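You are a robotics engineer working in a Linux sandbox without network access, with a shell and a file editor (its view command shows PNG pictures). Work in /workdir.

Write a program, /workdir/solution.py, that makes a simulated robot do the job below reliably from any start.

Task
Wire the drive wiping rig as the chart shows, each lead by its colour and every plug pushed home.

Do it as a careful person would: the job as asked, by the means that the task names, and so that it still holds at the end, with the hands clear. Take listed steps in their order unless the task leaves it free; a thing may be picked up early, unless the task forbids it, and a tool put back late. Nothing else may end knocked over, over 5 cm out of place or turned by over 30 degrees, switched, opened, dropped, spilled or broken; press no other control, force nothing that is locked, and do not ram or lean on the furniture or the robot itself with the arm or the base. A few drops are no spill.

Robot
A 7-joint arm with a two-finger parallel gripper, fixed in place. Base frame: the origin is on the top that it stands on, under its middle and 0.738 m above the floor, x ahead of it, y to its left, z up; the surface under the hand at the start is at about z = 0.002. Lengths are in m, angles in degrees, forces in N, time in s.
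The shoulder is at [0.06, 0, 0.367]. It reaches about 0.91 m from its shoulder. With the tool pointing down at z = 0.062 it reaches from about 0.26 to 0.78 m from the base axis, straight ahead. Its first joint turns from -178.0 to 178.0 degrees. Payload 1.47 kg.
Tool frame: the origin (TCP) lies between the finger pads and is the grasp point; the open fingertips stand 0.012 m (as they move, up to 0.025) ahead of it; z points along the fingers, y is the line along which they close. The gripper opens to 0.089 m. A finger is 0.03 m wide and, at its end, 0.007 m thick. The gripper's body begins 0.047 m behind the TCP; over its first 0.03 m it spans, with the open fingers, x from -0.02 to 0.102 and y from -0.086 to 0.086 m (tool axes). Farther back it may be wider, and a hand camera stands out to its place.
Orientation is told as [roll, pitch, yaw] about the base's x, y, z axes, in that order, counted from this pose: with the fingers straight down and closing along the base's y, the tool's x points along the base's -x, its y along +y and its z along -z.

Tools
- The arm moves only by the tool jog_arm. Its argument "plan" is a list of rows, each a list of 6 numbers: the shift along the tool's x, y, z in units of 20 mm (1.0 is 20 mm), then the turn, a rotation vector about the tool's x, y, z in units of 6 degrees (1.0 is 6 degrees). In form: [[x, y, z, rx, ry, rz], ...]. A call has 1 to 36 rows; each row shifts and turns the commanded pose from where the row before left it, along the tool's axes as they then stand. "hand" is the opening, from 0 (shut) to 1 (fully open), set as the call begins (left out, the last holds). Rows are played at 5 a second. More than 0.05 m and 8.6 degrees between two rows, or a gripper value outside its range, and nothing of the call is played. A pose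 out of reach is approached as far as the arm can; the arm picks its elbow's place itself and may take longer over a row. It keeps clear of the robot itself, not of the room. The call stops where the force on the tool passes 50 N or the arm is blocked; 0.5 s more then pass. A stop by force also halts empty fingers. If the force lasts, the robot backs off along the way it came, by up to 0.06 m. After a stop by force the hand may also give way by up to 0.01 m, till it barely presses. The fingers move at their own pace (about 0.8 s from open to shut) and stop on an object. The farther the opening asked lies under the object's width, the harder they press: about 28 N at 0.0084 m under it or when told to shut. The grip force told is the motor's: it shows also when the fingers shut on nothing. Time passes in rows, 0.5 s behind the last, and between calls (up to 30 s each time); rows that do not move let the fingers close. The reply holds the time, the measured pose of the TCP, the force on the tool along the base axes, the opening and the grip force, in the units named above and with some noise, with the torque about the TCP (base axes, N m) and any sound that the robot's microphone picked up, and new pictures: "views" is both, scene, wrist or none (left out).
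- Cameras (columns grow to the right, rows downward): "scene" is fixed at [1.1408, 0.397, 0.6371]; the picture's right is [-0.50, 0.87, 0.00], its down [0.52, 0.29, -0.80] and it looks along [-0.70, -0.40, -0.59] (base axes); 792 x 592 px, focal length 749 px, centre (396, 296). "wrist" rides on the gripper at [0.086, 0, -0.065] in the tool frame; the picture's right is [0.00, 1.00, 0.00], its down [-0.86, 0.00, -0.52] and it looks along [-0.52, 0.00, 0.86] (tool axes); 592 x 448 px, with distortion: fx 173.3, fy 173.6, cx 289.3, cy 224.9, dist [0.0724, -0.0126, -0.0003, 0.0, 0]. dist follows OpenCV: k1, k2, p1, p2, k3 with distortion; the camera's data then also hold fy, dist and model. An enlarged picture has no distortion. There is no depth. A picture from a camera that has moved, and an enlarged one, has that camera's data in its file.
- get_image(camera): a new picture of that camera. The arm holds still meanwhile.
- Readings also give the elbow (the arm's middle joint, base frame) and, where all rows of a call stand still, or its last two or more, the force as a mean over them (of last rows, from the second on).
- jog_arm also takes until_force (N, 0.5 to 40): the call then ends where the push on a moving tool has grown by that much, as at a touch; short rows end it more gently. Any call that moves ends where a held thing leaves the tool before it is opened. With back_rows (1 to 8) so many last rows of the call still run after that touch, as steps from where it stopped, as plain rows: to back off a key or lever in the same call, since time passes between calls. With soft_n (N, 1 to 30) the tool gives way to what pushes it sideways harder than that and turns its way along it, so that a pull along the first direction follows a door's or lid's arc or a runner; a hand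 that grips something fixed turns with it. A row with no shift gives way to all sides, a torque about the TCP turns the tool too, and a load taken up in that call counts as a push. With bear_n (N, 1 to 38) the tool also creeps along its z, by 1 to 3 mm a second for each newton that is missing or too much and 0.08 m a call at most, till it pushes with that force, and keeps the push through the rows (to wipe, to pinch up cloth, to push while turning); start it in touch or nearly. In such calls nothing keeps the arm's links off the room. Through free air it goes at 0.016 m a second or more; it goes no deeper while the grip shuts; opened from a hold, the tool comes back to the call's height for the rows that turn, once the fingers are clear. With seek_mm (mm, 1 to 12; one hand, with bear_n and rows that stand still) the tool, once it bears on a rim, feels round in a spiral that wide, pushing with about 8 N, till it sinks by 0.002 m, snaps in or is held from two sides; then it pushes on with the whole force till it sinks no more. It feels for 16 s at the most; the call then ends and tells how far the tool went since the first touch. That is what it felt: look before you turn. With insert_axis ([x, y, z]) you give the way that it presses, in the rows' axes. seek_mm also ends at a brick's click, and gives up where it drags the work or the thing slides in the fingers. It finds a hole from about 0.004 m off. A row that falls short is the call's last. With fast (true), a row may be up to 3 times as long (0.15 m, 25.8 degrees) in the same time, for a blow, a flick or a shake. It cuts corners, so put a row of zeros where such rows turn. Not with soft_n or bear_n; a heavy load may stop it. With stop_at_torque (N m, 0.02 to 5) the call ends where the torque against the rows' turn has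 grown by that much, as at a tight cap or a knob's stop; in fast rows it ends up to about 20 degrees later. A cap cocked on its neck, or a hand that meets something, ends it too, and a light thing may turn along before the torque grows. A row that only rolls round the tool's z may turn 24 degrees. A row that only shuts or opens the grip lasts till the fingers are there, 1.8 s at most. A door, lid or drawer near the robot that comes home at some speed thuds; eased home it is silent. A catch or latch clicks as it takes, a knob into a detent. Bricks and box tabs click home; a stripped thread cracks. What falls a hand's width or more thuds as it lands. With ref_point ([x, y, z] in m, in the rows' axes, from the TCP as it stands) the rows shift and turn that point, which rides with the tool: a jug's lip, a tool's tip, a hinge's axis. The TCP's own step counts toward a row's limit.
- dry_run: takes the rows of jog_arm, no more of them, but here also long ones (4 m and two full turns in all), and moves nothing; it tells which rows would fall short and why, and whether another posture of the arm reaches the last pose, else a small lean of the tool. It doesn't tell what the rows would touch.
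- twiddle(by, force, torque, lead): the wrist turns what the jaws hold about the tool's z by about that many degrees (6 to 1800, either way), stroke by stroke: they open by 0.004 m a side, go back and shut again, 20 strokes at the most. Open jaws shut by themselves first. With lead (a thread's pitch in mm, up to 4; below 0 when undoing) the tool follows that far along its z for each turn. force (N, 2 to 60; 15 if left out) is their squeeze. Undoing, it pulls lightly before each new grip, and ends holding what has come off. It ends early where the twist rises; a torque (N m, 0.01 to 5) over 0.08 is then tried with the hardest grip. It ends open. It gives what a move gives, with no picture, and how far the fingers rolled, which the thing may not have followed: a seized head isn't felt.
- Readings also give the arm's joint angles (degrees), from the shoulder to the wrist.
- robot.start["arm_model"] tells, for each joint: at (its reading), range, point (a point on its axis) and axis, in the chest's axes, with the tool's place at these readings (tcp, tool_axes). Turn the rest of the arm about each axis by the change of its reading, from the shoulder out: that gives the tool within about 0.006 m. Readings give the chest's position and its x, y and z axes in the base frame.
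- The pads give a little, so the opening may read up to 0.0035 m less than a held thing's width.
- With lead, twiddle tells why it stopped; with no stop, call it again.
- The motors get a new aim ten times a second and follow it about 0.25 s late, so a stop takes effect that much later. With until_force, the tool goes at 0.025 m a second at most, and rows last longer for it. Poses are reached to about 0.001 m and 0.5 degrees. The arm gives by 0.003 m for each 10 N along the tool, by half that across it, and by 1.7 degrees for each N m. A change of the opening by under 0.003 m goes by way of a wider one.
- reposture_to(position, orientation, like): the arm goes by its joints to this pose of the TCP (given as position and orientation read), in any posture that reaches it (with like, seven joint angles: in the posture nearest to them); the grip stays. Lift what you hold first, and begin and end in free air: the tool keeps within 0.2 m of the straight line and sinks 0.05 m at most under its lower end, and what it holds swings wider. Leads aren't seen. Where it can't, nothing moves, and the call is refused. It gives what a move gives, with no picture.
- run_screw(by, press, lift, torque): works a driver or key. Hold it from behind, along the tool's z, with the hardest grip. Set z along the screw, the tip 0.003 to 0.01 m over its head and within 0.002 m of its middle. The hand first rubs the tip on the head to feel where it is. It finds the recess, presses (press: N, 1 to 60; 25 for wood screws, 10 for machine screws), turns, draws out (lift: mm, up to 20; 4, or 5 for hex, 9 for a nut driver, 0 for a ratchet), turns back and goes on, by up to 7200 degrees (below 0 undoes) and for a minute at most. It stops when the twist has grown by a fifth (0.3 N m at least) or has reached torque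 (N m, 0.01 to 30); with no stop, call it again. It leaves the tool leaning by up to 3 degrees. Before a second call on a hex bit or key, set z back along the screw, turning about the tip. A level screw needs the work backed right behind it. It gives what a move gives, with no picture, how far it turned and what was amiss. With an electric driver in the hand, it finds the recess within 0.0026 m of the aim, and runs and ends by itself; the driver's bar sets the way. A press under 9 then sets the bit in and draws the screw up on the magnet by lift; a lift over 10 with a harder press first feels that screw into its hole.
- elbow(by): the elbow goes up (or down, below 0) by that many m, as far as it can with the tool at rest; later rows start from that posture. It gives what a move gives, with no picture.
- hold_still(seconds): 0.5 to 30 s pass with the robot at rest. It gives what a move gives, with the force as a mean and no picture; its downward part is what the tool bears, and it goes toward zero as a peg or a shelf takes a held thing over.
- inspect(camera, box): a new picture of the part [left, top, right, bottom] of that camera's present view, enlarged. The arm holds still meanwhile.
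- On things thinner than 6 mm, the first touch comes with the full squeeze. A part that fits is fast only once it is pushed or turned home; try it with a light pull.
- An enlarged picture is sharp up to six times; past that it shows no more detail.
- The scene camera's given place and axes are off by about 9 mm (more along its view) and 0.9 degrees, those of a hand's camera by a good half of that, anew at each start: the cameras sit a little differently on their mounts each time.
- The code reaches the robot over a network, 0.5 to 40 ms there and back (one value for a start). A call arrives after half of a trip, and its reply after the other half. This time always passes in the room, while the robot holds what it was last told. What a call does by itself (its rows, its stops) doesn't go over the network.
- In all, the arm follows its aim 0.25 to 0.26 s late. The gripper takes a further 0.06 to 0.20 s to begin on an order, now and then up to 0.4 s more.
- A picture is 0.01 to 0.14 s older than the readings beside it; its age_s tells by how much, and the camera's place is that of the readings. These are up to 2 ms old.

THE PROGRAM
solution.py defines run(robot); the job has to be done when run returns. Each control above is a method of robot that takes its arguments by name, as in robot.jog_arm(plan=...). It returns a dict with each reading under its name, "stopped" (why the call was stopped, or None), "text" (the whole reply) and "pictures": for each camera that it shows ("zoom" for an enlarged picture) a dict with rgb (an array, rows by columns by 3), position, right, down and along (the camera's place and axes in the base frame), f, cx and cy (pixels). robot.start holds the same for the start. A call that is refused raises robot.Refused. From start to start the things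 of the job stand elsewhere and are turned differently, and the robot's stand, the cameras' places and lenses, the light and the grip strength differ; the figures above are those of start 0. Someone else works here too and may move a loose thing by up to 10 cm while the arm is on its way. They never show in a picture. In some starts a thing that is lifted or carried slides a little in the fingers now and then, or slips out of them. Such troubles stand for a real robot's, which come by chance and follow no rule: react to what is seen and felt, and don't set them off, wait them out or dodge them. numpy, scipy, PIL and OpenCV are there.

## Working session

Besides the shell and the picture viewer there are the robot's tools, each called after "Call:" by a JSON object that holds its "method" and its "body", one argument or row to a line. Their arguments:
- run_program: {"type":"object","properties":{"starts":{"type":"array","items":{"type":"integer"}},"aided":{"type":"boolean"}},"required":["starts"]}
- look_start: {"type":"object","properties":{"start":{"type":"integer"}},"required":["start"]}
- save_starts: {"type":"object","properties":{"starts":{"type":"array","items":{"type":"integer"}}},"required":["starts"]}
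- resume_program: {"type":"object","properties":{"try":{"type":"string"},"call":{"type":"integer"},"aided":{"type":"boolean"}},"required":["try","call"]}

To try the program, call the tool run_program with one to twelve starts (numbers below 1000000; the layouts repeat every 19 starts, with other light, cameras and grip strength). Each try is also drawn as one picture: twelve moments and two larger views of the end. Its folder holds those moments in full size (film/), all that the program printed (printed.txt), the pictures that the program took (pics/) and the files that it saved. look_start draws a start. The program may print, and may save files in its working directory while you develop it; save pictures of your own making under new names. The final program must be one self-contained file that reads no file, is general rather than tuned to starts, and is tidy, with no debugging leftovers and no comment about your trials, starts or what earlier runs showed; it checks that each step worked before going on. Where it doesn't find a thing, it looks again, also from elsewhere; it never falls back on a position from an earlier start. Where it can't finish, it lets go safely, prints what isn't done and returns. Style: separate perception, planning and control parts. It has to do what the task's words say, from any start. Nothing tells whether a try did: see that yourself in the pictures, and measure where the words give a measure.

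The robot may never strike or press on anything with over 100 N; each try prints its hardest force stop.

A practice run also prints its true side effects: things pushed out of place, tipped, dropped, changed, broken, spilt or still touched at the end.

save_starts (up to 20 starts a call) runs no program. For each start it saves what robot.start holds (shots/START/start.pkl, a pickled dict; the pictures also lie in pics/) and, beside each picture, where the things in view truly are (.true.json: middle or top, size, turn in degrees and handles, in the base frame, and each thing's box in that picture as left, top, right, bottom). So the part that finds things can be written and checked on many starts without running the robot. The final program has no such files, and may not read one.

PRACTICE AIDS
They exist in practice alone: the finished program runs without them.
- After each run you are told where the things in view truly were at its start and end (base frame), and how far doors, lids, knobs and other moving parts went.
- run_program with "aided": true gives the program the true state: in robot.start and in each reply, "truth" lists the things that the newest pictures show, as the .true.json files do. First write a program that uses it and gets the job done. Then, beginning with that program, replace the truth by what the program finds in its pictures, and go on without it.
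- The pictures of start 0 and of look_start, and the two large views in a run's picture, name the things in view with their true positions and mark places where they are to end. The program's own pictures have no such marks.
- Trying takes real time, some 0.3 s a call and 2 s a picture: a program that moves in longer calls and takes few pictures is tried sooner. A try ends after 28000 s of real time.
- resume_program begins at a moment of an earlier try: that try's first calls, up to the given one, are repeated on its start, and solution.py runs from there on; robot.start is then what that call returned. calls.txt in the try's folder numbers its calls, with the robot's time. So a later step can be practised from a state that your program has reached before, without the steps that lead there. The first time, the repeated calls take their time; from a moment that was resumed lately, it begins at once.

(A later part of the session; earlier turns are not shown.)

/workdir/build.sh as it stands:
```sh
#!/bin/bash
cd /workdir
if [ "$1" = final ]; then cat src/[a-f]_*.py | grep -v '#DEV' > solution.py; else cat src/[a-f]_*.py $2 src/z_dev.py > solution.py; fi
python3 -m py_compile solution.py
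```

```bash
cd /workdir && cat src/c_plug.py
```

```text
class Plug:
    """A plug's colour, kind and pose."""

    def __init__(self, colour, kind, place, axes):
        self.colour, self.kind = colour, kind
        self.place, self.axes = np.array(place, float), axes
        self.width = PLUG_WIDTH[kind]
        self.heading = np.arctan2(axes[1, 0], axes[0, 0])

    def at(self, place, axes):
        return Plug(self.colour, self.kind, place, axes)

    def carried(self, before, after):
        """The plug as it rides with the tool from one (position, axes) pose to another."""
        change = after[1] @ before[1].T
        return self.at(after[0] + change @ (self.place - before[0]), change @ self.axes)

    def corners(self, grow=0.0):
        half = np.array([PLUG_HALF, self.width / 2, PLUG_HEIGHT / 2]) + grow
        return self.place + block(*zip(-half, half)) @ self.axes.T

    def covers(self, points, grow):
        """Which points lie over or under the body and its boot."""
        local = (points - self.place) @ turn(UP, self.heading)
        return ((np.abs(local[..., 0] + BOOT_LENGTH / 2) < PLUG_HALF + BOOT_LENGTH / 2 + grow)
                & (np.abs(local[..., 1]) < self.width / 2 + grow))


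def colour_strength(rgb, colour):
    """High on a lead of this colour, low on the mat and on the fingers."""
    red, green, blue = np.moveaxis(np.float32(rgb), -1, 0)
    return {"red": red - np.maximum(green, blue),
            "yellow": np.minimum(red, green * 1.2) - blue,
            "green": green - np.maximum(red, blue),
            "blue": blue - np.maximum(red, green * 0.7),
            "white": np.minimum(np.minimum(red, green), blue)}[colour]


def outline(plug, view):
    """Points on the outline of a plug's rounded body as the camera sees it, and their normals."""
    radius = 0.0025
    cores = plug.corners(-radius)
    cores = cores[cv2.convexHull(np.float32(view.project(cores)), returnPoints=False)[:, 0]]
    ends = np.roll(cores, -1, axis=0)
    sides = np.cross(ends - cores, cores - view.position)
    sides *= np.sign(np.sum(sides * (cores - plug.place), axis=1, keepdims=True))
    sides /= np.linalg.norm(sides, axis=1, keepdims=True) + 1e-12
    points, normals = [], []
    for core, end, side, side_before in zip(cores, ends, sides, np.roll(sides, 1, axis=0)):
        count = max(2, int(np.linalg.norm(end - core) / 0.0016))
        points += [core + share * (end - core) for share in np.linspace(0, 1, count)]
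        normals += [side] * count
        if side @ side_before < 0.7:
            for share in (0.15, 0.3, 0.7, 0.85):
                between = share * side + (1 - share) * side_before
                points.append(core)
                normals.append(between / (np.linalg.norm(between) + 1e-12))
    points, normals = np.array(points) + radius * np.array(normals), np.array(normals)
    local = (points - plug.place) @ plug.axes
    keep = ~((local[:, 0] < -0.012) & (np.abs(local[:, 1]) < 0.0045)) & view.shows(points, 3)
    return points[keep], normals[keep]


def fit_plug(plug, views, leeway, reach=0.005):
    """Fit a plug's pose to its outline in the views.

    leeway says how far the pose may be off: three shifts and three turns in the plug's axes.
    Returns the plug and the share of its outline that is seen to lie on an edge.
    """
    leeway = np.asarray(leeway, float)
    change, fitted, agreed = np.zeros(6), plug, 0.0
    for search in (reach, reach, 0.003, 0.002, 0.0012, 0.0012):
        steps = np.arange(-search - 0.0005, search + 0.0005, 0.0001)
        rows, offsets, contrasts = [], [], []
        for view in views:
            points, normals = outline(fitted, view)
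            if len(points) < 20:
                return plug, 0.0
            profiles = colour_strength(view.sample(points[:, None] + steps[:, None] * normals[:, None]),
                                       plug.colour)
            falls = -ndimage.gaussian_filter1d(np.sqrt(np.maximum(profiles, 0) + 20), 2.5, axis=1, order=1)
            offsets.append(steps[falls.argmax(axis=1)])
            contrasts.append(falls.max(axis=1))
            rows.append(np.hstack([normals @ plug.axes, np.cross(points - fitted.place, normals) @ plug.axes]))
        rows, offsets, sharp = np.vstack(rows), np.concatenate(offsets), np.concatenate(contrasts) > 0.08
        step = np.zeros(6)
        for tolerance in (search, search / 2, search / 4, search / 4):
            weights = sharp / (1 + ((offsets - rows @ step) / tolerance) ** 2) ** 2 / 0.0005 ** 2
            step = np.linalg.solve((rows.T * weights) @ rows + np.diag(leeway ** -2),
                                   (rows.T * weights) @ offsets - change / leeway ** 2)
        change += step
        fitted = plug.at(plug.place + plug.axes @ change[:3],
                         plug.axes @ Rotation.from_rotvec(change[3:]).as_matrix())
        on_edge = sharp & (np.abs(offsets - rows @ step) < 0.0007)
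        at_ends = np.abs(rows[:, 1]) < 0.7
        agreed = (on_edge.mean() + on_edge[at_ends].sum() / max(at_ends.sum(), 1)) / 2
    return fitted, agreed


def disc(radius):
    return cv2.getStructuringElement(cv2.MORPH_ELLIPSE, (2 * radius + 1, 2 * radius + 1))


class Bench:
    """A map of the leads on the bench as seen from above, a millimetre to the cell."""

    LOW = np.array([-0.46, -0.18])
    SIZE = (960, 620)

    def __init__(self, rig, seated):
        self.rig, self.seated = rig, seated
        s, d = np.meshgrid(*(low + np.arange(size) / 1000 for low, size in zip(self.LOW, self.SIZE)))
        self.points = rig.point(s, d, rig.table_z + PLUG_HEIGHT / 2)
        self.on_mat = (np.abs(s) < 0.34) & (d > 0.0) & (d < 0.28)
        self.masks = {colour: np.zeros(s.shape, bool) for colour in COLOURS}
        self.detail = np.zeros(s.shape)

    def cells(self, points):
        """Row and column indices of base-frame points."""
        flat = np.rint((self.rig.local(points)[..., :2] - self.LOW) * 1000).astype(int)
        flat = np.clip(flat, 0, np.array(self.SIZE) - 1)
        return flat[..., 1], flat[..., 0]

    def _open_to(self, view):
        """Cells that the view shows, and no box, seated plug, stand or gripper in front of them."""
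        hidden = np.zeros(view.rgb.shape[:2], np.uint8)
        solids = [plug.corners(0.003) for plug in self.seated]
        solids += [self.rig.corners((-ROW_HALF - 0.003, ROW_HALF + 0.003), (-0.2, 0.003), (0, BOX_TOP + 0.002)),
                   block(*zip(STAND_LOW, STAND_HIGH)), *view.fingers]
        for solid in solids:
            cv2.fillConvexPoly(hidden, cv2.convexHull(np.int32(view.project(solid))), 1)
        pixels = np.float32(view.project(self.points))
        hidden = cv2.remap(hidden, pixels[..., 0], pixels[..., 1], cv2.INTER_NEAREST)
        above_gripper = pixels[..., 1] < view.centre[1] + 1.1 * view.focal[1]
        return view.shows(self.points, 1) & (hidden == 0) & above_gripper

    def add(self, view):
        """Take over what a view shows wherever it shows more detail than the map has."""
        known = self._open_to(view)
        if (known & self.on_mat).sum() < 500:
            ground = known
        else:
            ground = known & self.on_mat
        if not ground.any():
            return
        rgb = np.float32(view.sample(self.points))
        mat = np.median(rgb[ground], axis=0) + 1
        rgb *= (mat.mean() / mat) ** 0.7
        found = hue_masks(np.minimum(rgb, 255))
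        level = np.where(known, rgb.min(axis=-1), 255).astype(np.float32)
        around = cv2.morphologyEx(cv2.morphologyEx(level, cv2.MORPH_OPEN, np.ones((27, 27), np.uint8)),
                                  cv2.MORPH_CLOSE, np.ones((61, 61), np.uint8))
        pale = (level > 1.45 * np.maximum(around, 0.9 * mat.min())) & (level > 0.72 * rgb.max(axis=-1))
        detail = known * view.focal[0] / np.linalg.norm(self.points - view.position, axis=-1)
        better = detail > self.detail
        self.detail[better] = detail[better]
        for colour, mask in found.items():
            # Glare bleaches the middle of a plug's top.
            mask = mask | (pale & (cv2.morphologyEx(np.uint8(mask & known), cv2.MORPH_CLOSE, disc(6)) > 0)
                           & (colour_strength(rgb, colour) > 25))
            pale &= ~mask
            self.masks[colour][better] = mask[better]
        self.masks["white"][better] = pale[better]

    def plugs(self, colour, kind):
        """The loose plugs of a colour, the clearest first."""
        mine = np.float32(self.masks[colour])
        evidence = np.maximum(mine, np.float32(0.5) * (self.others(colour) | (self.detail == 0)))
        bulk = cv2.GaussianBlur(mine, (0, 0), 6)
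        y, x = np.abs(np.mgrid[-15:16, -44:33][0]), np.mgrid[-15:16, -44:33][1]
        half = PLUG_WIDTH[kind] * 500
        parts = (((np.abs(x) <= 16) & (y <= half - 0.5), 1.0),
                 ((x < -18) & (y <= np.where(x > -26, 3, 1)), 0.3),
                 ((np.abs(x) <= 16) & (y > half + 1), -0.5),
                 ((x < -18) & (x > -30) & (y > 5) & (y < 10), -0.2),
                 ((x > 17) & (y < 10), -0.4))
        pattern = np.float32(sum(weight * part / part.sum() for part, weight in parts))
        found = []
        while bulk.max() > 0.45 and len(found) < 12:
            row, column = np.unravel_index(bulk.argmax(), bulk.shape)
            cv2.circle(bulk, (int(column), int(row)), 14, 0, -1)
            best = (-1.0, None)
            for angle in np.radians(np.arange(0, 360, 4)):
                spin = turn(UP, angle)[:2, :2]
                warp = np.column_stack([spin, np.array([column, row]) - spin @ [56, 21]])
                patch = cv2.warpAffine(evidence, warp, (101, 43), flags=cv2.INTER_LINEAR | cv2.WARP_INVERSE_MAP)
                _, score, _, corner = cv2.minMaxLoc(cv2.matchTemplate(patch, pattern, cv2.TM_CCORR))
                if score > best[0]:
                    s, d = self.LOW + warp @ [corner[0] + 44, corner[1] + 15, 1] / 1000
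                    best = (score, Plug(colour, kind, self.rig.point(s, d, self.points[0, 0, 2]),
                                        turn(UP, self.rig.params[2] + angle)))
            found.append(best)
        plugs = []
        for score, plug in sorted(found, key=lambda item: -item[0]):
            if score > 0.75 and not any(other.covers(plug.place, 0.006) for other in plugs):
                plug.score = score #DEV
                plugs.append(plug)
        return plugs

    def others(self, colour):
        return np.any([mask for other, mask in self.masks.items() if other != colour], axis=0)

    def clutter(self, place, radius):
        """Points, colours and heights over the table of what lies round a place."""
        row, column = self.cells(place)
        reach = round(radius * 1000) + 40
        window = np.s_[max(row - reach, 0):row + reach, max(column - reach, 0):column + reach]
        points, colours, heights = [], [], []
        for colour, mask in self.masks.items():
            mask = cv2.morphologyEx(np.uint8(mask[window]), cv2.MORPH_OPEN, disc(1))
            bodies = cv2.morphologyEx(mask, cv2.MORPH_OPEN, disc(5))
            height = np.where(cv2.dilate(bodies, disc(30)) > 0, PLUG_HEIGHT, CABLE_WIDTH)
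            for plug in self.seated:
                if plug.colour == colour:
                    height[np.linalg.norm(self.points[window] - plug.place, axis=-1) < 0.08] = PLUG_HEIGHT
            points.append(self.points[window][mask > 0])
            heights.append(height[mask > 0])
            colours += [colour] * int(mask.sum())
        return np.vstack(points), np.array(colours, str), np.concatenate(heights)

    def cable_at(self, colour, place):
        """The middle and the bearing of the straight piece of cable nearest to a place, or None."""
        cable = self.points[self.masks[colour]]
        if not len(cable) or np.linalg.norm(cable - place, axis=1).min() > 0.015:
            return None
        place = cable[np.linalg.norm(cable - place, axis=1).argmin()]
        piece = cable[np.linalg.norm(cable - place, axis=1) < 0.016]
        if len(piece) < 40:
            return None
        spreads, ways = np.linalg.eigh(np.cov(piece[:, :2].T))
        if spreads[0] > 0.0024 ** 2 or spreads[1] < 0.007 ** 2:
            return None
        return piece.mean(axis=0), np.arctan2(ways[1, 1], ways[0, 1])

    def follow(self, colour, start):
        """Places along a lead's cable from a start on it, as (length so far, place)."""
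        seen = self.masks[colour]
        path = cv2.dilate(np.uint8(seen), disc(5))
        reached = np.zeros_like(path)
        row, column = self.cells(start)
        cv2.circle(reached, (int(column), int(row)), 6, 1, -1)
        places = []
        for step in range(1, 221):
            before, reached = reached, cv2.dilate(reached, disc(2)) & path
            if step % 5 == 0:
                front = self.points[(reached > before) & seen]
                if len(front):
                    places.append((step * 0.002, front[len(front) // 2]))
        return places
```

```bash
cd /workdir && cat src/d_plan.py
```

```text
# ======================================================================================
# Planning
# ======================================================================================
class Grip:
    """A tool pose and the opening with which the fingers come down to it."""

    def __init__(self, position, axes, gap):
        self.position, self.axes, self.gap = position, axes, gap

    def above(self, height=0.0):
        return self.position + height * UP, self.axes


def spare_reach(position, axes):
    """How much farther the arm could stretch at this tool pose."""
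    wrist = (position - 0.247 * axes[:, 2] - SHOULDER) @ axes
    return 0.649 - np.hypot(np.hypot(wrist[0], wrist[1]) - 0.076, wrist[2])


def wrist_angle(position, heading):
    """About the last joint's angle for a hand that points down."""
    return wrap(np.pi + np.arctan2(position[1], position[0] - SHOULDER[0]) - heading)


def hand_points(gap):
    """Points all over the hand in the tool's frame, at this opening."""
    half = gap / 2
    parts = [((-0.015, 0.015), half + 0.007, (0.012, FINGER_END)),      # fingertips
             ((-0.015, 0.015), half + 0.015, (-0.03, 0.012)),           # fingers
             ((-0.012, 0.012), 0.062 + 0.27 * gap, (-0.085, -0.04)),    # knuckles
             ((-0.025, 0.025), 0.056, (-0.08, -0.047)),                 # body
             ((-0.06, 0.045), 0.056, (-0.2, -0.08)),                    # wrist
             ((0.03, 0.104), 0.022, (-0.1, -0.047))]                    # camera
    return np.vstack([block(*(np.linspace(low, high, 2 + int((high - low) / 0.014))
                              for low, high in (x, (-y, y), z))) for x, y, z in parts])


def hand_is_clear(rig, position, axes, gap, margin=0.003):
    """Whether the hand keeps off the table, the boxes, the drives, the chart and the robot's stand."""
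    hand = hand_points(gap)
    points = position + hand @ axes.T
    local = rig.local(points)

    def inside(cloud, low, high, extra=0.0):
        return np.all((cloud > np.array(low) - margin - extra) & (cloud < np.array(high) + margin + extra),
                      axis=1).any()

    return not (points[hand[:, 2] < -0.035, 2].min() < rig.table_z + 0.03
                or inside(local, (-ROW_HALF, -BOX_DEPTH, 0), (ROW_HALF, 0, BOX_TOP))
                or inside(local, (-ROW_HALF, -BOX_DEPTH, 0), (ROW_HALF, -0.075, 0.115), 0.004)
                or inside(local, (-0.28, -0.4, 0), (0.28, -0.125, 0.28), 0.004)
                or inside(points, STAND_LOW, STAND_HIGH, 0.006)
                or np.linalg.norm(points[:, :2] - SHOULDER[:2], axis=1).min() < 0.09 + margin)


def can_reach(rig, grip, margin=0.0):
    angle = np.degrees(wrist_angle(grip.position, heading_of(grip.axes)))
    return (spare_reach(grip.position, grip.axes) > 0.008 + margin and -166 < angle < 100
            and all(hand_is_clear(rig, *grip.above(height), grip.gap, 0.003 + margin) for height in (0, 0.04)))


def body_grip(plug, floor, back=0, side=0, reverse=False):
    """A grip astride a plug with the fingers' lowest corner just above a floor, and its depth."""
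    axes = tool_axes(plug.heading + np.pi * reverse, back, side)
    gap = plug.width + 0.010
    pitch, roll = np.abs(axes[2, :2])
    height = max(floor, plug.place[2] - PLUG_HEIGHT / 2 - 0.001) + 0.0015 + 0.015 * pitch + (gap / 2 + 0.007) * roll
    rise = height - plug.place[2]
    left = unit(plug.heading + np.pi / 2)
    ends = plug.place - 0.004 * unit(plug.heading) + rise * (UP - left * axes[2, 1] / (left @ axes[:, 1]))
    depth = PLUG_HEIGHT / 2 - rise - (plug.width / 2 + 0.002) * roll + 0.007 * pitch
    return Grip(ends - FINGER_END * axes[:, 2], axes, gap), depth


def floor_beside(bench, plug):
    """How far down the fingers can go beside a plug; None if another lead lies across it."""
    points, colours, heights = bench.clutter(plug.place, 0.04)
    x, y, _ = np.abs((points - plug.place + 0.004 * unit(plug.heading)) @ turn(UP, plug.heading)).T
    foreign = ~((colours == plug.colour) & plug.covers(points, 0.008)) & (x < 0.017)
    if (foreign & (y < plug.width / 2 - 0.002)).sum() > 12:
        return None
    under = np.sort(heights[foreign & (y < plug.width / 2 + 0.0135)])
    return bench.rig.table_z + (under[-6] if len(under) >= 6 else 0.0)


def plan_plug_grip(bench, plug):
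    """The most upright grip on a plug, and whether it is true enough to plug it in; or None."""
    floor = floor_beside(bench, plug)
    if floor is None:
        return None
    true = [(back, side, False) for back in (0, 7, 14) for side in (0, -4, 4, -8, 8)]
    makeshift = [(back, side, reverse) for back in (0, -10, 10, -20, 20, -30)
                 for side in (0, -8, 8, -14, 14) for reverse in (False, True)]
    for leans, least_depth in ((true, 0.0078), (makeshift, 0.0045)):
        for back, side, reverse in sorted(leans, key=lambda lean: abs(lean[0]) + 2 * abs(lean[1]) + lean[2]):
            grip, depth = body_grip(plug, floor, back, side, reverse)
            if depth >= least_depth and can_reach(bench.rig, grip):
                return grip, leans is true
    return None


def room_map(bench, colour):
    """For each cell, the distance to the nearest other lead."""
    others = cv2.morphologyEx(np.uint8(bench.others(colour)), cv2.MORPH_OPEN, disc(1))
    return cv2.distanceTransform(1 - others, cv2.DIST_L2, 3) / 1000


def awkwardness(bench, room, plug):
    """0 for a place where a plug lies free and is easy to take, more the worse it is."""
    rig = bench.rig
    s, d, _ = rig.local(plug.place)
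    grip, _ = body_grip(plug, rig.table_z)
    cost = 20 * max(0.0, 0.032 - room[bench.cells(plug.place)])
    cost += 10 * max(0.0, 0.06 - d) + 20 * max(0.0, d - 0.24)
    cost += 6 * max(0.0, 0.03 - spare_reach(*grip.above())) + 0.3 * (not can_reach(rig, grip, 0.012))
    for mate in bench.seated:
        if mate.colour == plug.colour:
            cost += 20 * max(0.0, np.linalg.norm(mate.place - plug.place) - 0.28)
    return cost


def plan_lay_down(bench, plug, grip):
    """The tool pose at which to lay a held plug down again, near by and where it is easy to take."""
    rig, room = bench.rig, room_map(bench, plug.colour)
    options = []
    for place in rig.corners(np.arange(-0.28, 0.29, 0.02), np.arange(0.07, 0.24, 0.02), [plug.place[2]]):
        for slant in np.radians((0, -25, 25)):
            swing = wrap(rig.heading + slant - plug.heading)
            effort = np.linalg.norm(place - plug.place) + 0.04 * abs(swing) + 0.02 * abs(slant)
            options.append((effort, place, turn(UP, swing)))
    best = (np.inf, grip)
    for effort, place, swing in sorted(options, key=lambda option: option[0]):
        if effort >= best[0]:
            break
        cost = effort + awkwardness(bench, room, plug.at(place, swing @ plug.axes))
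        release = Grip(place + swing @ (grip.position - plug.place), swing @ grip.axes, grip.gap)
        if cost < best[0] and can_reach(rig, release):
            best = (cost, release)
    return best[1]


def cable_grip(bench, colour, place, towards):
    """A pinch on a free piece of cable near a place, best astride the bearing towards; or None."""
    found = bench.cable_at(colour, place)
    if found is None:
        return None
    middle, bearing = found
    points, colours, _ = bench.clutter(middle, 0.03)
    x, y, _ = np.abs((points - middle) @ turn(UP, bearing)).T
    if ((x < 0.019) & (y < 0.018) & ((colours != colour) | (y > 0.0065))).sum() > 5:
        return None
    if any(np.linalg.norm(middle - plug.place) < 0.08 for plug in bench.seated):
        return None
    if np.cos(bearing - towards) < 0:
        bearing += np.pi
    for back in (0, 10, -10):
        for heading in (bearing, bearing + np.pi):
            axes = tool_axes(heading, back)
            ends = np.r_[middle[:2], bench.rig.table_z + 0.015 * abs(axes[2, 0])]
            grip = Grip(ends - FINGER_END * axes[:, 2], axes, 0.017)
            if can_reach(bench.rig, grip):
                return grip
    return None


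def plan_tow(bench, plug):
    """A pinch on a plug's cable and the pull that draws the plug to a better place; or None."""
    rig, room = bench.rig, room_map(bench, plug.colour)
    best, tried = (np.inf, None), 0
    for length, place in bench.follow(plug.colour, plug.place):
        to_plug = plug.place - place
        towards = np.arctan2(to_plug[1], to_plug[0])
        grip = cable_grip(bench, plug.colour, place, towards) if length > 0.035 else None
        if grip is None:
            continue
        for way in np.radians(np.arange(0, 360, 20)):
            for pull in (0.05, 0.08, 0.11, 0.15, 0.2, 0.25):
                end = place + pull * unit(way)
                trail = plug.place - end
                heading = np.arctan2(trail[1], trail[0])
                lag = 0.6 * length + 0.4 * np.linalg.norm(to_plug)
                moved = np.linalg.norm(trail) - lag
                if moved < 0.035 or not 0.09 < rig.local(end)[1] < 0.29:
                    continue
                if any(np.linalg.norm(mate.place - end) > 0.38 - length
                       for mate in bench.seated if mate.colour == plug.colour):
                    continue
                cost = pull + 0.5 * length + 0.06 * abs(wrap(heading - rig.heading))
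                if cost < best[0]:
                    cost += awkwardness(bench, room, plug.at(end + lag * unit(heading), turn(UP, heading)))
                if cost < best[0] and can_reach(rig, Grip(grip.position + end - place, grip.axes, grip.gap)):
                    best = (cost, (grip, end - place))
        tried += 1
        if tried >= 6 and best[1] is not None:
            break
    return best[1]


def seat(rig, index, colour, proud=0.0):
    """A plug in a socket, standing out of its home position by proud."""
    return Plug(colour, SOCKET_KIND[index], rig.socket(index) + (PLUG_HALF + proud) * rig.out,
                turn(UP, rig.heading))


def between_fingers(plug, pose):
    """A gripped plug's pose in the tool's frame; the fingers centre it and set it square."""
    local = plug.carried(pose, IN_TOOL)
    pitch = np.arctan2(local.axes[2, 0], -local.axes[0, 0])
    return plug.at(local.place * [1, 0, 1], TOOL_DOWN @ turn([0, 1, 0], pitch))


def fit_to_insert(held):
    """Whether a plug sits deep enough in the fingers, and stands out far enough in front of them."""
    fingers = (block((-0.015, 0.015), (0,), (-0.005, FINGER_END)) - held.place) @ held.axes
    ends = fingers[fingers[:, 2].argsort()[:2]]
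    return (0.004 < fingers[:, 0].max() < PLUG_HALF - 0.0005 and ends[:, 2].mean() < 0.003
            and -held.axes[2, 2] > np.cos(np.radians(22)))


def insertion_pose(rig, index, held, proud):
    """The tool pose that puts a plug (held: its pose in the tool's frame) in line with a socket.

    A round plug may roll, which lets the hand lean to a socket at the end of its reach.
    """
    home = seat(rig, index, held.colour)
    for roll in (0, 3, 6, 9, 12, 16, 20) if held.kind == "power" else (0,):
        axes = home.axes @ turn([1, 0, 0], np.radians(roll)) @ held.axes.T
        position = home.place - axes @ held.place
        if spare_reach(position, axes) > 0.025:
            break
    return position + proud * rig.out, axes


def choose_plug(bench, chart, filled, setbacks):
    """The loose plug to deal with next and its socket, or None if the map shows none.

    Leads with sockets close together go first, as the long ones end up lying across the
    others. A plug that is covered waits, since what covers it may still be moved.
    """
    rig, options = bench.rig, []
    for colour in sorted(set(chart)):
        sockets = [i for i, name in enumerate(chart) if name == colour]
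        empty = [i for i in sockets if i not in filled]
        plugs = bench.plugs(colour, SOCKET_KIND[sockets[0]])[:len(empty)] if empty else []
        plugs.sort(key=lambda plug: rig.local(plug.place)[0])
        for plug, index in zip(plugs, empty):
            cost = np.ptp(SOCKET_S[sockets]) + 0.3 * abs(SOCKET_S[sockets].mean()) + 0.04 * setbacks[colour]
            cost += sum(0.02 * np.linalg.norm(mate.place - rig.socket(index)) for mate in plugs if mate is not plug)
            plan = plan_plug_grip(bench, plug)
            floor = floor_beside(bench, plug)
            if floor is None or floor > rig.table_z + 0.01:
                cost += 0.5
            elif plan is None or not plan[1]:
                cost += 0.02 if plan is None else 0.01
            options.append((cost, plug, index))
    return min(options, key=lambda option: option[0])[1:] if options else None


def plan_path(rig, start, goal, gap, height):
    """Tool poses that lead up, across at a safe height and down to a goal, the way round that the wrist allows."""
    headings = [heading_of(axes) for _, axes in (start, goal)]
    swing = wrap(headings[1] - headings[0])
    wrist = wrist_angle(start[0], headings[0]) - wrist_angle(goal[0], headings[1])
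    swing += 2 * np.pi * round((wrist - swing) / (2 * np.pi))
    leans = [turn(UP, -heading) @ axes for heading, (_, axes) in zip(headings, (start, goal))]
    tilt = Rotation.from_matrix(leans[0].T @ leans[1]).as_rotvec()
    for level in (height, 0.13, 0.16):
        first, last = (np.r_[position[:2], max(position[2], level)] for position, _ in (start, goal))
        across = [(first + share * (last - first),
                   turn(UP, headings[0] + share * swing) @ leans[0] @ Rotation.from_rotvec(share * tilt).as_matrix())
                  for share in np.linspace(0, 1, 9)]
        if all(hand_is_clear(rig, *pose, gap) for pose in across):
            break
    return across[::4] + [goal]
```

```bash
cd /workdir && cat src/e_arm.py src/f_job.py src/z_dev.py
```

```text
# ======================================================================================
# Control
# ======================================================================================
class Setback(Exception):
    """A step did not work; the robot lets go, looks again and goes on from what it sees."""


class Arm:
    """The robot's controls in terms of (position, axes) poses in the base frame."""

    def __init__(self, robot):
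        self.robot = robot
        self.mount = np.zeros(7)
        self.lens = robot.start["pictures"]["wrist"]
        self._note(robot.start)
        self.aim = self.pose
        given = View(self.lens)
        self.camera_place = self.axes.T @ (given.position - self.position)
        self.camera_axes = self.axes.T @ given.axes

    @property
    def pose(self):
        return self.position, self.axes

    def _note(self, reply):
        self.position = np.array(reply["position"])
        self.axes = Rotation.from_euler("xyz", reply["orientation"], degrees=True).as_matrix() @ TOOL_DOWN
        self.force = np.array(reply.get("mean force", reply["contact_force"]))
        self.gap = reply["finger_gap"]
        self.stopped = reply["stopped"]
        self.heard = str(reply.get("heard") or "")

    def move(self, *poses, step=0.04, rest=0, gap=None, **options):
        """Go straight through the poses, then rest for some rows; tells whether nothing stopped the arm."""
        rows = []
        position, axes = self.aim
        for goal, goal_axes in poses:
            twist = Rotation.from_matrix(axes.T @ goal_axes).as_rotvec()
            count = int(np.ceil(max(np.linalg.norm(goal - position) / step,
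                                    np.linalg.norm(twist) / np.radians(8)) - 1e-4))
            for _ in range(count):
                rows.append(np.r_[axes.T @ (goal - position) / 0.02, np.degrees(twist) / 6] / count)
                axes = axes @ Rotation.from_rotvec(twist / count).as_matrix()
            position = np.array(goal, float)
        rows += [np.zeros(6)] * max(rest, not rows)
        if gap is not None:
            options["hand"] = float(np.clip(gap / 0.089, 0, 1))
        heard = ""
        for first in range(0, len(rows), 36):
            self._note(self.robot.jog_arm(plan=np.array(rows[first:first + 36]).tolist(), **options))
            heard += self.heard
            if self.stopped:
                break
        self.heard = heard
        self._track(position, axes)
        return not self.stopped

    def _track(self, position, axes):
        """Keep count of the commanded pose, from which the next rows start."""
        if self.stopped:
            share = 1.0
        elif np.linalg.norm(self.force) > 2.5:
            share = 0.0
        else:
            share = 0.4 if np.linalg.norm(self.position - position) < 0.003 else 1.0
        twist = Rotation.from_matrix(axes.T @ self.axes).as_rotvec()
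        self.aim = (position + share * (self.position - position),
                    axes @ Rotation.from_rotvec(share * twist).as_matrix())

    def shift(self, by, **options):
        return self.move((self.aim[0] + by, self.aim[1]), **options)

    def is_at(self, pose, within):
        twist = Rotation.from_matrix(self.axes.T @ pose[1]).magnitude()
        return np.linalg.norm(self.position - pose[0]) < within and twist < 20 * within

    def settle(self, pose, within=0.001):
        """Go to a near pose and correct what is left of the error."""
        for _ in range(3):
            if not self.move(pose, step=0.012, rest=1) or self.is_at(pose, within):
                break
        if self.stopped or not self.is_at(pose, 0.004):
            raise Setback("the hand did not get to its place")

    def take_posture(self, position, axes):
        """Reach a pose in free air with the elbow up and the wrist well inside its range."""
        angles = Rotation.from_matrix(axes @ TOOL_DOWN).as_euler("xyz", degrees=True)
        bearing = np.degrees(np.arctan2(position[1], position[0] - SHOULDER[0]))
        like = [bearing, 0, 0, 120, 0, 60, np.degrees(wrist_angle(position, heading_of(axes)))]
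        self._note(self.robot.reposture_to(position=position.tolist(), orientation=angles.tolist(),
                                           like=[float(angle) for angle in like]))
        self.aim = self.pose

    def camera_at(self, place, axes):
        """The tool pose with these axes that puts the hand camera at a place."""
        return place - axes @ self.camera_place, axes

    def look(self, points):
        """An enlarged picture from the hand that holds these points."""
        right, down, along = (self.axes @ self.camera_axes).T
        place = self.position + self.axes @ self.camera_place
        now = View(dict(self.lens, position=place, right=right, down=down, along=along), self.mount)
        size = np.array(now.rgb.shape[1::-1])
        pixels = now.project(points)
        low = np.clip(pixels.min(axis=0), 0, size - 40)
        high = np.clip(pixels.max(axis=0), low + 40, size)
        reply = self.robot.inspect(camera="wrist", box=[int(value) for value in (*low, *high)])
        fingers = [self.position + block((-0.016, 0.016), (side * self.gap / 2, side * (self.gap / 2 + 0.018)),
                                         (-0.035, FINGER_END)) @ self.axes.T for side in (-1, 1)]
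        return View(dict(reply["pictures"]["zoom"], position=place), self.mount, fingers)


CARRY_HEIGHT = 0.095
WIDE_OPEN = 0.089


class Job:
    """The steps of the wiring, each checked before the next one."""

    def __init__(self, robot):
        self.robot = robot
        self.arm = Arm(robot)
        self.rig = None
        self.chart = None
        self.filled = set()
        self.setbacks = dict.fromkeys(COLOURS, 0)

    def travel(self, goal, height=CARRY_HEIGHT, **options):
        arm = self.arm
        path = plan_path(self.rig, arm.aim, goal, max(arm.gap, options.get("gap") or 0), height)
        if not arm.move(*path, rest=1, **options) or not arm.is_at(goal, 0.008):
            raise Setback("the hand was stopped on its way")

    # ---- getting to know the rig ------------------------------------------------------
    def find_row(self):
        """Find the boxes and bring the hand camera round in front of them."""
        arm = self.arm
        rough = find_rig([View(self.robot.start["pictures"]["scene"])])
        over = rough.point(-0.05, 0.15, 0.36)
        arm.move((np.r_[arm.position[:2], 0.36], arm.axes), (over, arm.axes), gap=WIDE_OPEN)
        arm.take_posture(over, tool_axes(rough.heading))
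        arm.move(arm.camera_at(rough.point(0, 0.23, 0.18), tool_axes(rough.heading, 32)), rest=2)
        view = arm.look(rough.corners((-0.29, 0.29), (0.0,), (0, 0.07)))
        self.rig = match_row(view, rough)
        return view

    def calibrate(self, first_view):
        """Fit the row's place and the camera's mount to the sockets as seen from several sides."""
        arm, sightings = self.arm, []

        def sight(view, reach):
            pixels = [(index, spot_socket(view, self.rig, index, reach)) for index in range(len(SOCKET_S))]
            sightings.extend((view.picture, index, pixel) for index, pixel in pixels if pixel is not None)
            self.rig, arm.mount, miss = adjust(sightings, self.rig, arm.mount)
            print('cal', len(sightings), (self.rig.params * 1000).round(1), (arm.mount * 1000).round(1), round(miss, 2)) #DEV
            return miss

        sight(first_view, 0.005)
        for s, swing, back, side in ((0.13, 20, 20, 15), (0.05, -25, 25, 0), (-0.14, -20, 15, -12), (-0.05, 25, 5, 0)):
            axes = tool_axes(self.rig.heading + np.radians(swing), back, side)
            place = self.rig.point(s, 0, SOCKET_Z) - 0.2 * axes @ arm.camera_axes[:, 2]
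            arm.move(arm.camera_at(place, axes), rest=2)
            sight(arm.look(self.rig.corners((s - 0.11, s + 0.11), (0,), (0.02, 0.055))), 0.008)
        self.travel((self.rig.point(0, 0.05, 0.065), tool_axes(self.rig.heading)))
        miss = sight(arm.look(self.rig.corners((-0.05, 0.05), (0,), (0.02, 0.055))), 0.004)
        return len(sightings) >= 16 and miss < 0.6

    def study_chart(self):
        for s, d, back in ((0, 0.2, 55), (-0.06, 0.26, 60), (0.06, 0.16, 50)):
            self.travel(self.arm.camera_at(self.rig.point(s, d, 0.22), tool_axes(self.rig.heading, back)), height=0.16)
            self.chart = read_chart(self.arm.look(self.rig.corners((-0.33, 0.33), (-0.27,), (0.1, 0.27))), self.rig)
            if self.chart:
                return True
        return False

    # ---- looking at the leads ---------------------------------------------------------
    def survey(self, stations=((-0.14, 0.22), (0.16, 0.22))):
        """A new map of the leads, from above these (s, d) places."""
        rig, arm = self.rig, self.arm
        bench = Bench(rig, [seat(rig, index, self.chart[index]) for index in self.filled])
        for s, d in sorted(stations, key=lambda station: abs(station[0] - rig.local(arm.position)[0])):
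            self.travel(arm.camera_at(rig.point(s, d, 0.3), tool_axes(rig.heading)), step=0.048, gap=0.03)
            bench.add(arm.look(rig.corners((s - 0.25, s + 0.25), (d - 0.3, d + 0.1), (0,))))
        return bench

    def sight_plug(self, plug, views, bench):
        """Measure a lying plug in these close views."""
        leeway = (0.01, 0.01, 0.004, 0.01, 0.02 if len(views) == 1 else 0.15, 0.3)
        fitted, agreed = fit_plug(plug, views, leeway)
        if agreed < 0.7 and len(views) == 1:
            for other in bench.plugs(plug.colour, plug.kind):
                if np.linalg.norm(other.place - plug.place) < 0.03:
                    fitted, agreed = max((fitted, agreed), fit_plug(other, views, leeway), key=lambda fit: fit[1])
        dev_plug('sight', fitted, agreed) #DEV
        if agreed < 0.5:
            raise Setback(f"the {plug.colour} plug is not where it was seen")
        return fitted

    def sight_held(self, held):
        """Measure how the plug now sits between the fingers."""
        arm = self.arm
        if abs(arm.gap - held.width) > 0.004:
            raise Setback(f"the {held.colour} plug has left the fingers")
        expected = held.carried(IN_TOOL, arm.pose)
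        view = arm.look(expected.corners(0.012))
        fitted, agreed = fit_plug(expected, [view], (0.003, 0.001, 0.003, 0.005, 0.05, 0.01))
        dev_plug('expected', expected, 0); dev_plug('held', fitted, agreed) #DEV
        if agreed < 0.5:
            return None
        if np.abs(fitted.corners() - expected.corners()).max() < 0.0015:
            return held
        return between_fingers(fitted, arm.pose)

    # ---- handling ---------------------------------------------------------------------
    def close_in(self, bench, plug):
        """Come down over a plug, measuring it on the way. Gives the plug and the grip's plan."""
        arm, views = self.arm, []
        plan = plan_plug_grip(bench, plug)
        for height in (0.075, 0.024):
            if plan is None:
                break
            grip = plan[0]
            if views and Rotation.from_matrix(arm.axes.T @ grip.axes).magnitude() < 0.5:
                arm.move(grip.above(0.075), grip.above(height), step=0.03, rest=1)
            else:
                self.travel(grip.above(height), gap=grip.gap)
            views.append(arm.look(plug.corners(0.035 if not views else 0.012)))
            if len(views) == 1:
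                bench.add(views[0])
            plug = self.sight_plug(plug, views, bench)
            plan = plan_plug_grip(bench, plug)
        return plug, plan

    def grasp(self, plug, grip):
        """Lower the fingers beside a plug and shut them on it."""
        arm = self.arm
        arm.settle(grip.above(0.019))
        if not arm.move(grip.above(), step=0.005, until_force=5):
            arm.shift(0.001 * UP)
            if arm.position[2] > grip.position[2] + 0.007:
                raise Setback(f"something lies under the fingers beside the {plug.colour} plug")
        arm.move(rest=3, gap=0.0)
        if arm.gap < 0.011:
            raise Setback(f"the fingers missed the {plug.colour} plug")

    def lay_down(self, release):
        """Carry what is held to a release pose, set it down there and lift the open hand off."""
        arm = self.arm
        self.travel(release.above(0.015), step=0.025)
        arm.move(release.above(0.0005), step=0.005, until_force=4)
        self.let_go(release.gap)

    def let_go(self, gap):
        arm = self.arm
        arm.move(rest=2, gap=gap)
        arm.shift(max(CARRY_HEIGHT - arm.position[2], 0.01) * UP, step=0.02)

    def tow(self, bench, plug):
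        """Draw a plug that is covered or out of reach to a better place by its cable."""
        arm = self.arm
        plan = plan_tow(bench, plug)
        if plan is None:
            raise Setback(f"no way to get hold of the {plug.colour} lead")
        grip, pull = plan
        print('tow', (self.rig.local(grip.position) * 1000).round(), (pull * 1000).round()) #DEV
        self.travel(grip.above(0.075), gap=grip.gap)
        place = grip.position + FINGER_END * grip.axes[:, 2]
        bench.add(arm.look(place + block((-0.05, 0.05), (-0.05, 0.05), (0,))))
        grip = cable_grip(bench, plug.colour, place + PLUG_HEIGHT / 2 * UP, heading_of(grip.axes))
        if grip is None:
            raise Setback(f"the {plug.colour} cable does not lie free where it was seen")
        self.travel(grip.above(0.014))
        arm.move(grip.above(-0.004), step=0.003, until_force=3)
        arm.shift(0.0004 * UP)
        arm.move(rest=3, gap=0.0)
        arm.shift(0.008 * UP)
        arm.shift(pull, step=0.015, until_force=7)
        self.let_go(grip.gap)

    def push_home(self, index, held, force):
        """Feel for the socket and push; tells whether the plug snapped in or holds against a light pull."""
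        arm, rig = self.arm, self.rig
        inward = arm.axes.T @ -rig.out
        arm.move(rest=3, bear_n=force, seek_mm=5, insert_axis=inward.tolist())
        snapped = "snap" in arm.heard or "click" in arm.heard
        arm.aim = arm.pose
        proud = rig.local(held.carried(IN_TOOL, arm.pose).place)[1] - PLUG_HALF
        dev_plug('pushed', held.carried(IN_TOOL, arm.pose), proud * 1000) #DEV
        if snapped or proud > 0.002:
            return snapped
        before = arm.position
        held_back = not arm.shift(0.008 * rig.out, step=0.001, until_force=3)
        arm.aim = arm.pose
        return held_back and (arm.position - before) @ rig.out < 0.0015

    def insert(self, index, held):
        """Bring the held plug to its socket and push it home; tells whether that worked."""
        arm, rig = self.arm, self.rig
        self.travel(insertion_pose(rig, index, held, TIP_LENGTH + 0.012), step=0.025)
        for force in (17, 22, 26):
            held = self.sight_held(held)
            if held is None or not fit_to_insert(held):
                return False
            arm.settle(insertion_pose(rig, index, held, TIP_LENGTH + 0.003), 0.0008)
            if self.push_home(index, held, force):
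                self.let_go(held.width + 0.008)
                self.filled.add(index)
                return True
            arm.shift(0.018 * rig.out, step=0.005)
            arm.settle(insertion_pose(rig, index, held, TIP_LENGTH + 0.010), 0.002)
        return False

    def wire(self, bench, plug, index):
        """One step towards getting a loose plug into its socket."""
        arm = self.arm
        plug, plan = self.close_in(bench, plug)
        if plan is None:
            return self.tow(bench, plug)
        grip, true_grip = plan
        self.grasp(plug, grip)
        grip = Grip(*arm.pose, grip.gap)
        square = abs(arm.gap - plug.width) < 0.0015
        print('grip', true_grip, square) #DEV
        if not (true_grip and square and self.insert(index, between_fingers(plug, arm.pose))):
            self.lay_down(plan_lay_down(bench, plug, grip))

    def recover(self):
        """After a setback: set down whatever is still held, and lift the hand clear."""
        arm = self.arm
        self.let_go(max(arm.gap, 0.026))

    def wire_all(self):
        for _ in range(40):
            bench = self.survey()
            choice = choose_plug(bench, self.chart, self.filled, self.setbacks)
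            dev_bench(bench, choice) #DEV
            if choice is None:
                break
            plug, index = choice
            try:
                self.wire(bench, plug, index)
            except Setback as setback:
                print(f"Setback: {setback}.")
                self.recover()
            if index not in self.filled:
                self.setbacks[plug.colour] += 1
            if sum(self.setbacks.values()) > 10: break #DEV


def run(robot):
    job = Job(robot)
    job.calibrate(job.find_row())
    NOTES.update(rig=job.rig.params, mount=job.arm.mount, camera_place=job.arm.camera_place) #DEV
    job.study_chart()
    print(job.chart)
    job.wire_all()
    print('RESULT', sorted(job.filled), job.setbacks)


class _Spy:
    def __init__(s, robot):
        import sys, time
        sys.stdout = open('out.txt', 'w', buffering=1)
        s._r = robot; s.start = robot.start; s.Refused = robot.Refused; s.log = []; s.t0 = time.time(); s.n = 0; s.truth = robot.start.get('truth')
        globals()['SPY'] = s
    def __getattr__(s, name):
        import time, inspect
        def call(**kw):
            s.n += 1
            who = '/'.join([f.function for f in inspect.stack(0)[1:5] if f.function not in ('move', 'look', 'run', '_run', 'shift')][:2])
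            r = getattr(s._r, name)(**kw)
            if r.get('pictures') and 'truth' in r: s.truth = r['truth']
            s.log.append(dict(n=s.n, who=who, name=name, kw=kw, r=dict(r, pictures={k: {a: b for a, b in v.items() if a != 'rgb'} for k, v in (r.get('pictures') or {}).items()})))
            for k, v in (r.get('pictures') or {}).items():
                s.log[-1]['r']['pictures'][k]['png'] = cv2.imencode('.png', np.ascontiguousarray(v['rgb']))[1]
            if 'position' in r:
                ex = {k: (v[:70] if isinstance(v, str) else v) for k, v in r.items() if v is not None and not k.startswith('stopped in') and k not in ('text', 'pictures', 'truth', 't', 'position', 'orientation', 'contact_force', 'moment', 'finger_gap', 'gripper_force', 'joint angles', 'elbow', 'chest position', 'chest axes', "joints allow a turn about the tool's z of", 'mean force')}
                print(f"  #{s.n} {who} t{r['t']:.0f} p{np.round(np.array(r['position'])*1000,1)} o{r['orientation']} F{np.round(r.get('mean force', r['contact_force']),1)} g{r['finger_gap']*1000:.1f} j{r['joint angles'][2]:.0f},{r['joint angles'][6]:.0f}", ex or '')
            else:
                print(f"  #{s.n} {who} {name}", r['text'][:150] if name == 'dry_run' else '')
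            return r
        return call


def dev_plug(tag, p, a):
    msg = f'{tag} {p.colour} {(p.place*1000).round(1)} h{np.degrees(p.heading):.0f} pitch{np.degrees(np.arcsin(p.axes[2,0])):.1f} a{a:.2f}'
    T = [t for t in (SPY.truth or []) if t['name'] == p.colour + ' lead plug']
    if T and tag != 'pushed':
        c = p.place + p.axes[:, 0] * (0.005 if p.kind == 'power' else 0.0045)
        t = min(T, key=lambda t: np.linalg.norm(t['centre'] - c))
        msg += f" | err {((c - t['centre']) @ turn(UP, p.heading) * 1000).round(1)} h{t['yaw'] + 90} tilt{t['tilt']}"
    print(msg)
PAINT = dict(red=(255,0,0), yellow=(255,220,0), green=(0,200,0), blue=(40,90,255), white=(255,255,255))
def dev_bench(b, choice):
    im = np.zeros(b.detail.shape + (3,), np.uint8); im[b.detail > 0] = 70
    for c, m in b.masks.items(): im[m] = PAINT[c]
    for p in list(b.seated) + ([choice[0]] if choice else []):
        r0, c0 = b.cells(p.place); r1, c1 = b.cells(p.place + 0.035 * p.axes[:, 0]); cv2.arrowedLine(im, (int(c0), int(r0)), (int(c1), int(r1)), (255, 0, 255), 2, tipLength=.2)
    im = im[:540][::-1, :, ::-1].copy(); cv2.putText(im, str(SPY.n), (400, 500), 0, 1.5, (255, 255, 255), 2)
    cv2.imwrite(f'map_{SPY.n:03d}.png', im)
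    if choice: print('STEP', choice[0].colour, choice[1], (b.rig.local(choice[0].place) * 1000).round(), 'phi', np.degrees(wrap(choice[0].heading - b.rig.heading)).round())
_run = run
NOTES = {}
def run(robot):
    import pickle, time, sys, traceback
    out = sys.stdout
    spy = _Spy(robot)
    try:
        _run(spy)
    except BaseException:
        traceback.print_exc(file=sys.stdout); raise
    finally:
        print('real time', round(time.time() - spy.t0))
        pickle.dump(dict(log=spy.log, notes=NOTES), open('log.pkl', 'wb'))
```

```bash
cd /workdir && ./build.sh && cat off.py mont.py
```

```text
import pickle,glob,sys,time,os
from mont import mont
for f in sorted(glob.glob('/workdir/src/[a-e]_*.py')): exec(open(f).read())
def load(run):
    D=pickle.load(open(f'/workdir/runs/{run}/log.pkl','rb'))
    D['by']={e['n']:e for e in D['log']}
    return D
def view_of(D,n,mount=None):
    p=dict(list(D['by'][n]['r']['pictures'].values())[0]); p['rgb']=cv2.imdecode(p['png'],1)
    return View(p,D['notes']['mount'] if mount is None else mount)
KIND=dict(red='power',yellow='power',white='power',green='data',blue='data')
PAINT=dict(red=(255,0,0),yellow=(255,220,0),green=(0,200,0),blue=(40,90,255),white=(255,255,255))
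def paint(b,plugs=()):
    im=np.zeros(b.detail.shape+(3,),np.uint8); im[b.detail>0]=70
    for c,m in b.masks.items(): im[m]=PAINT[c]
    for p in plugs:
        r0,c0=b.cells(p.place); r1,c1=b.cells(p.place+0.035*p.axes[:,0]); cv2.arrowedLine(im,(int(c0),int(r0)),(int(c1),int(r1)),(255,0,255),1,tipLength=.2)
    return im[::-1].copy()
import sys
from PIL import Image
def mont(files,out,cols=2,scale=1.0):
    ims=[Image.open(f).convert('RGB') if isinstance(f,str) else Image.fromarray(f) for f in files]
    w=max(i.width for i in ims);h=max(i.height for i in ims)
    rows=(len(ims)+cols-1)//cols
    m=Image.new('RGB',(w*cols,h*rows))
    for k,i in enumerate(ims): m.paste(i,((k%cols)*w,(k//cols)*h))
    if scale!=1: m=m.resize((int(m.width*scale),int(m.height*scale)),Image.LANCZOS)
    m.save(out,quality=92)
if __name__=='__main__':
    mont(sys.argv[4:],sys.argv[1],int(sys.argv[2]),float(sys.argv[3]))
```

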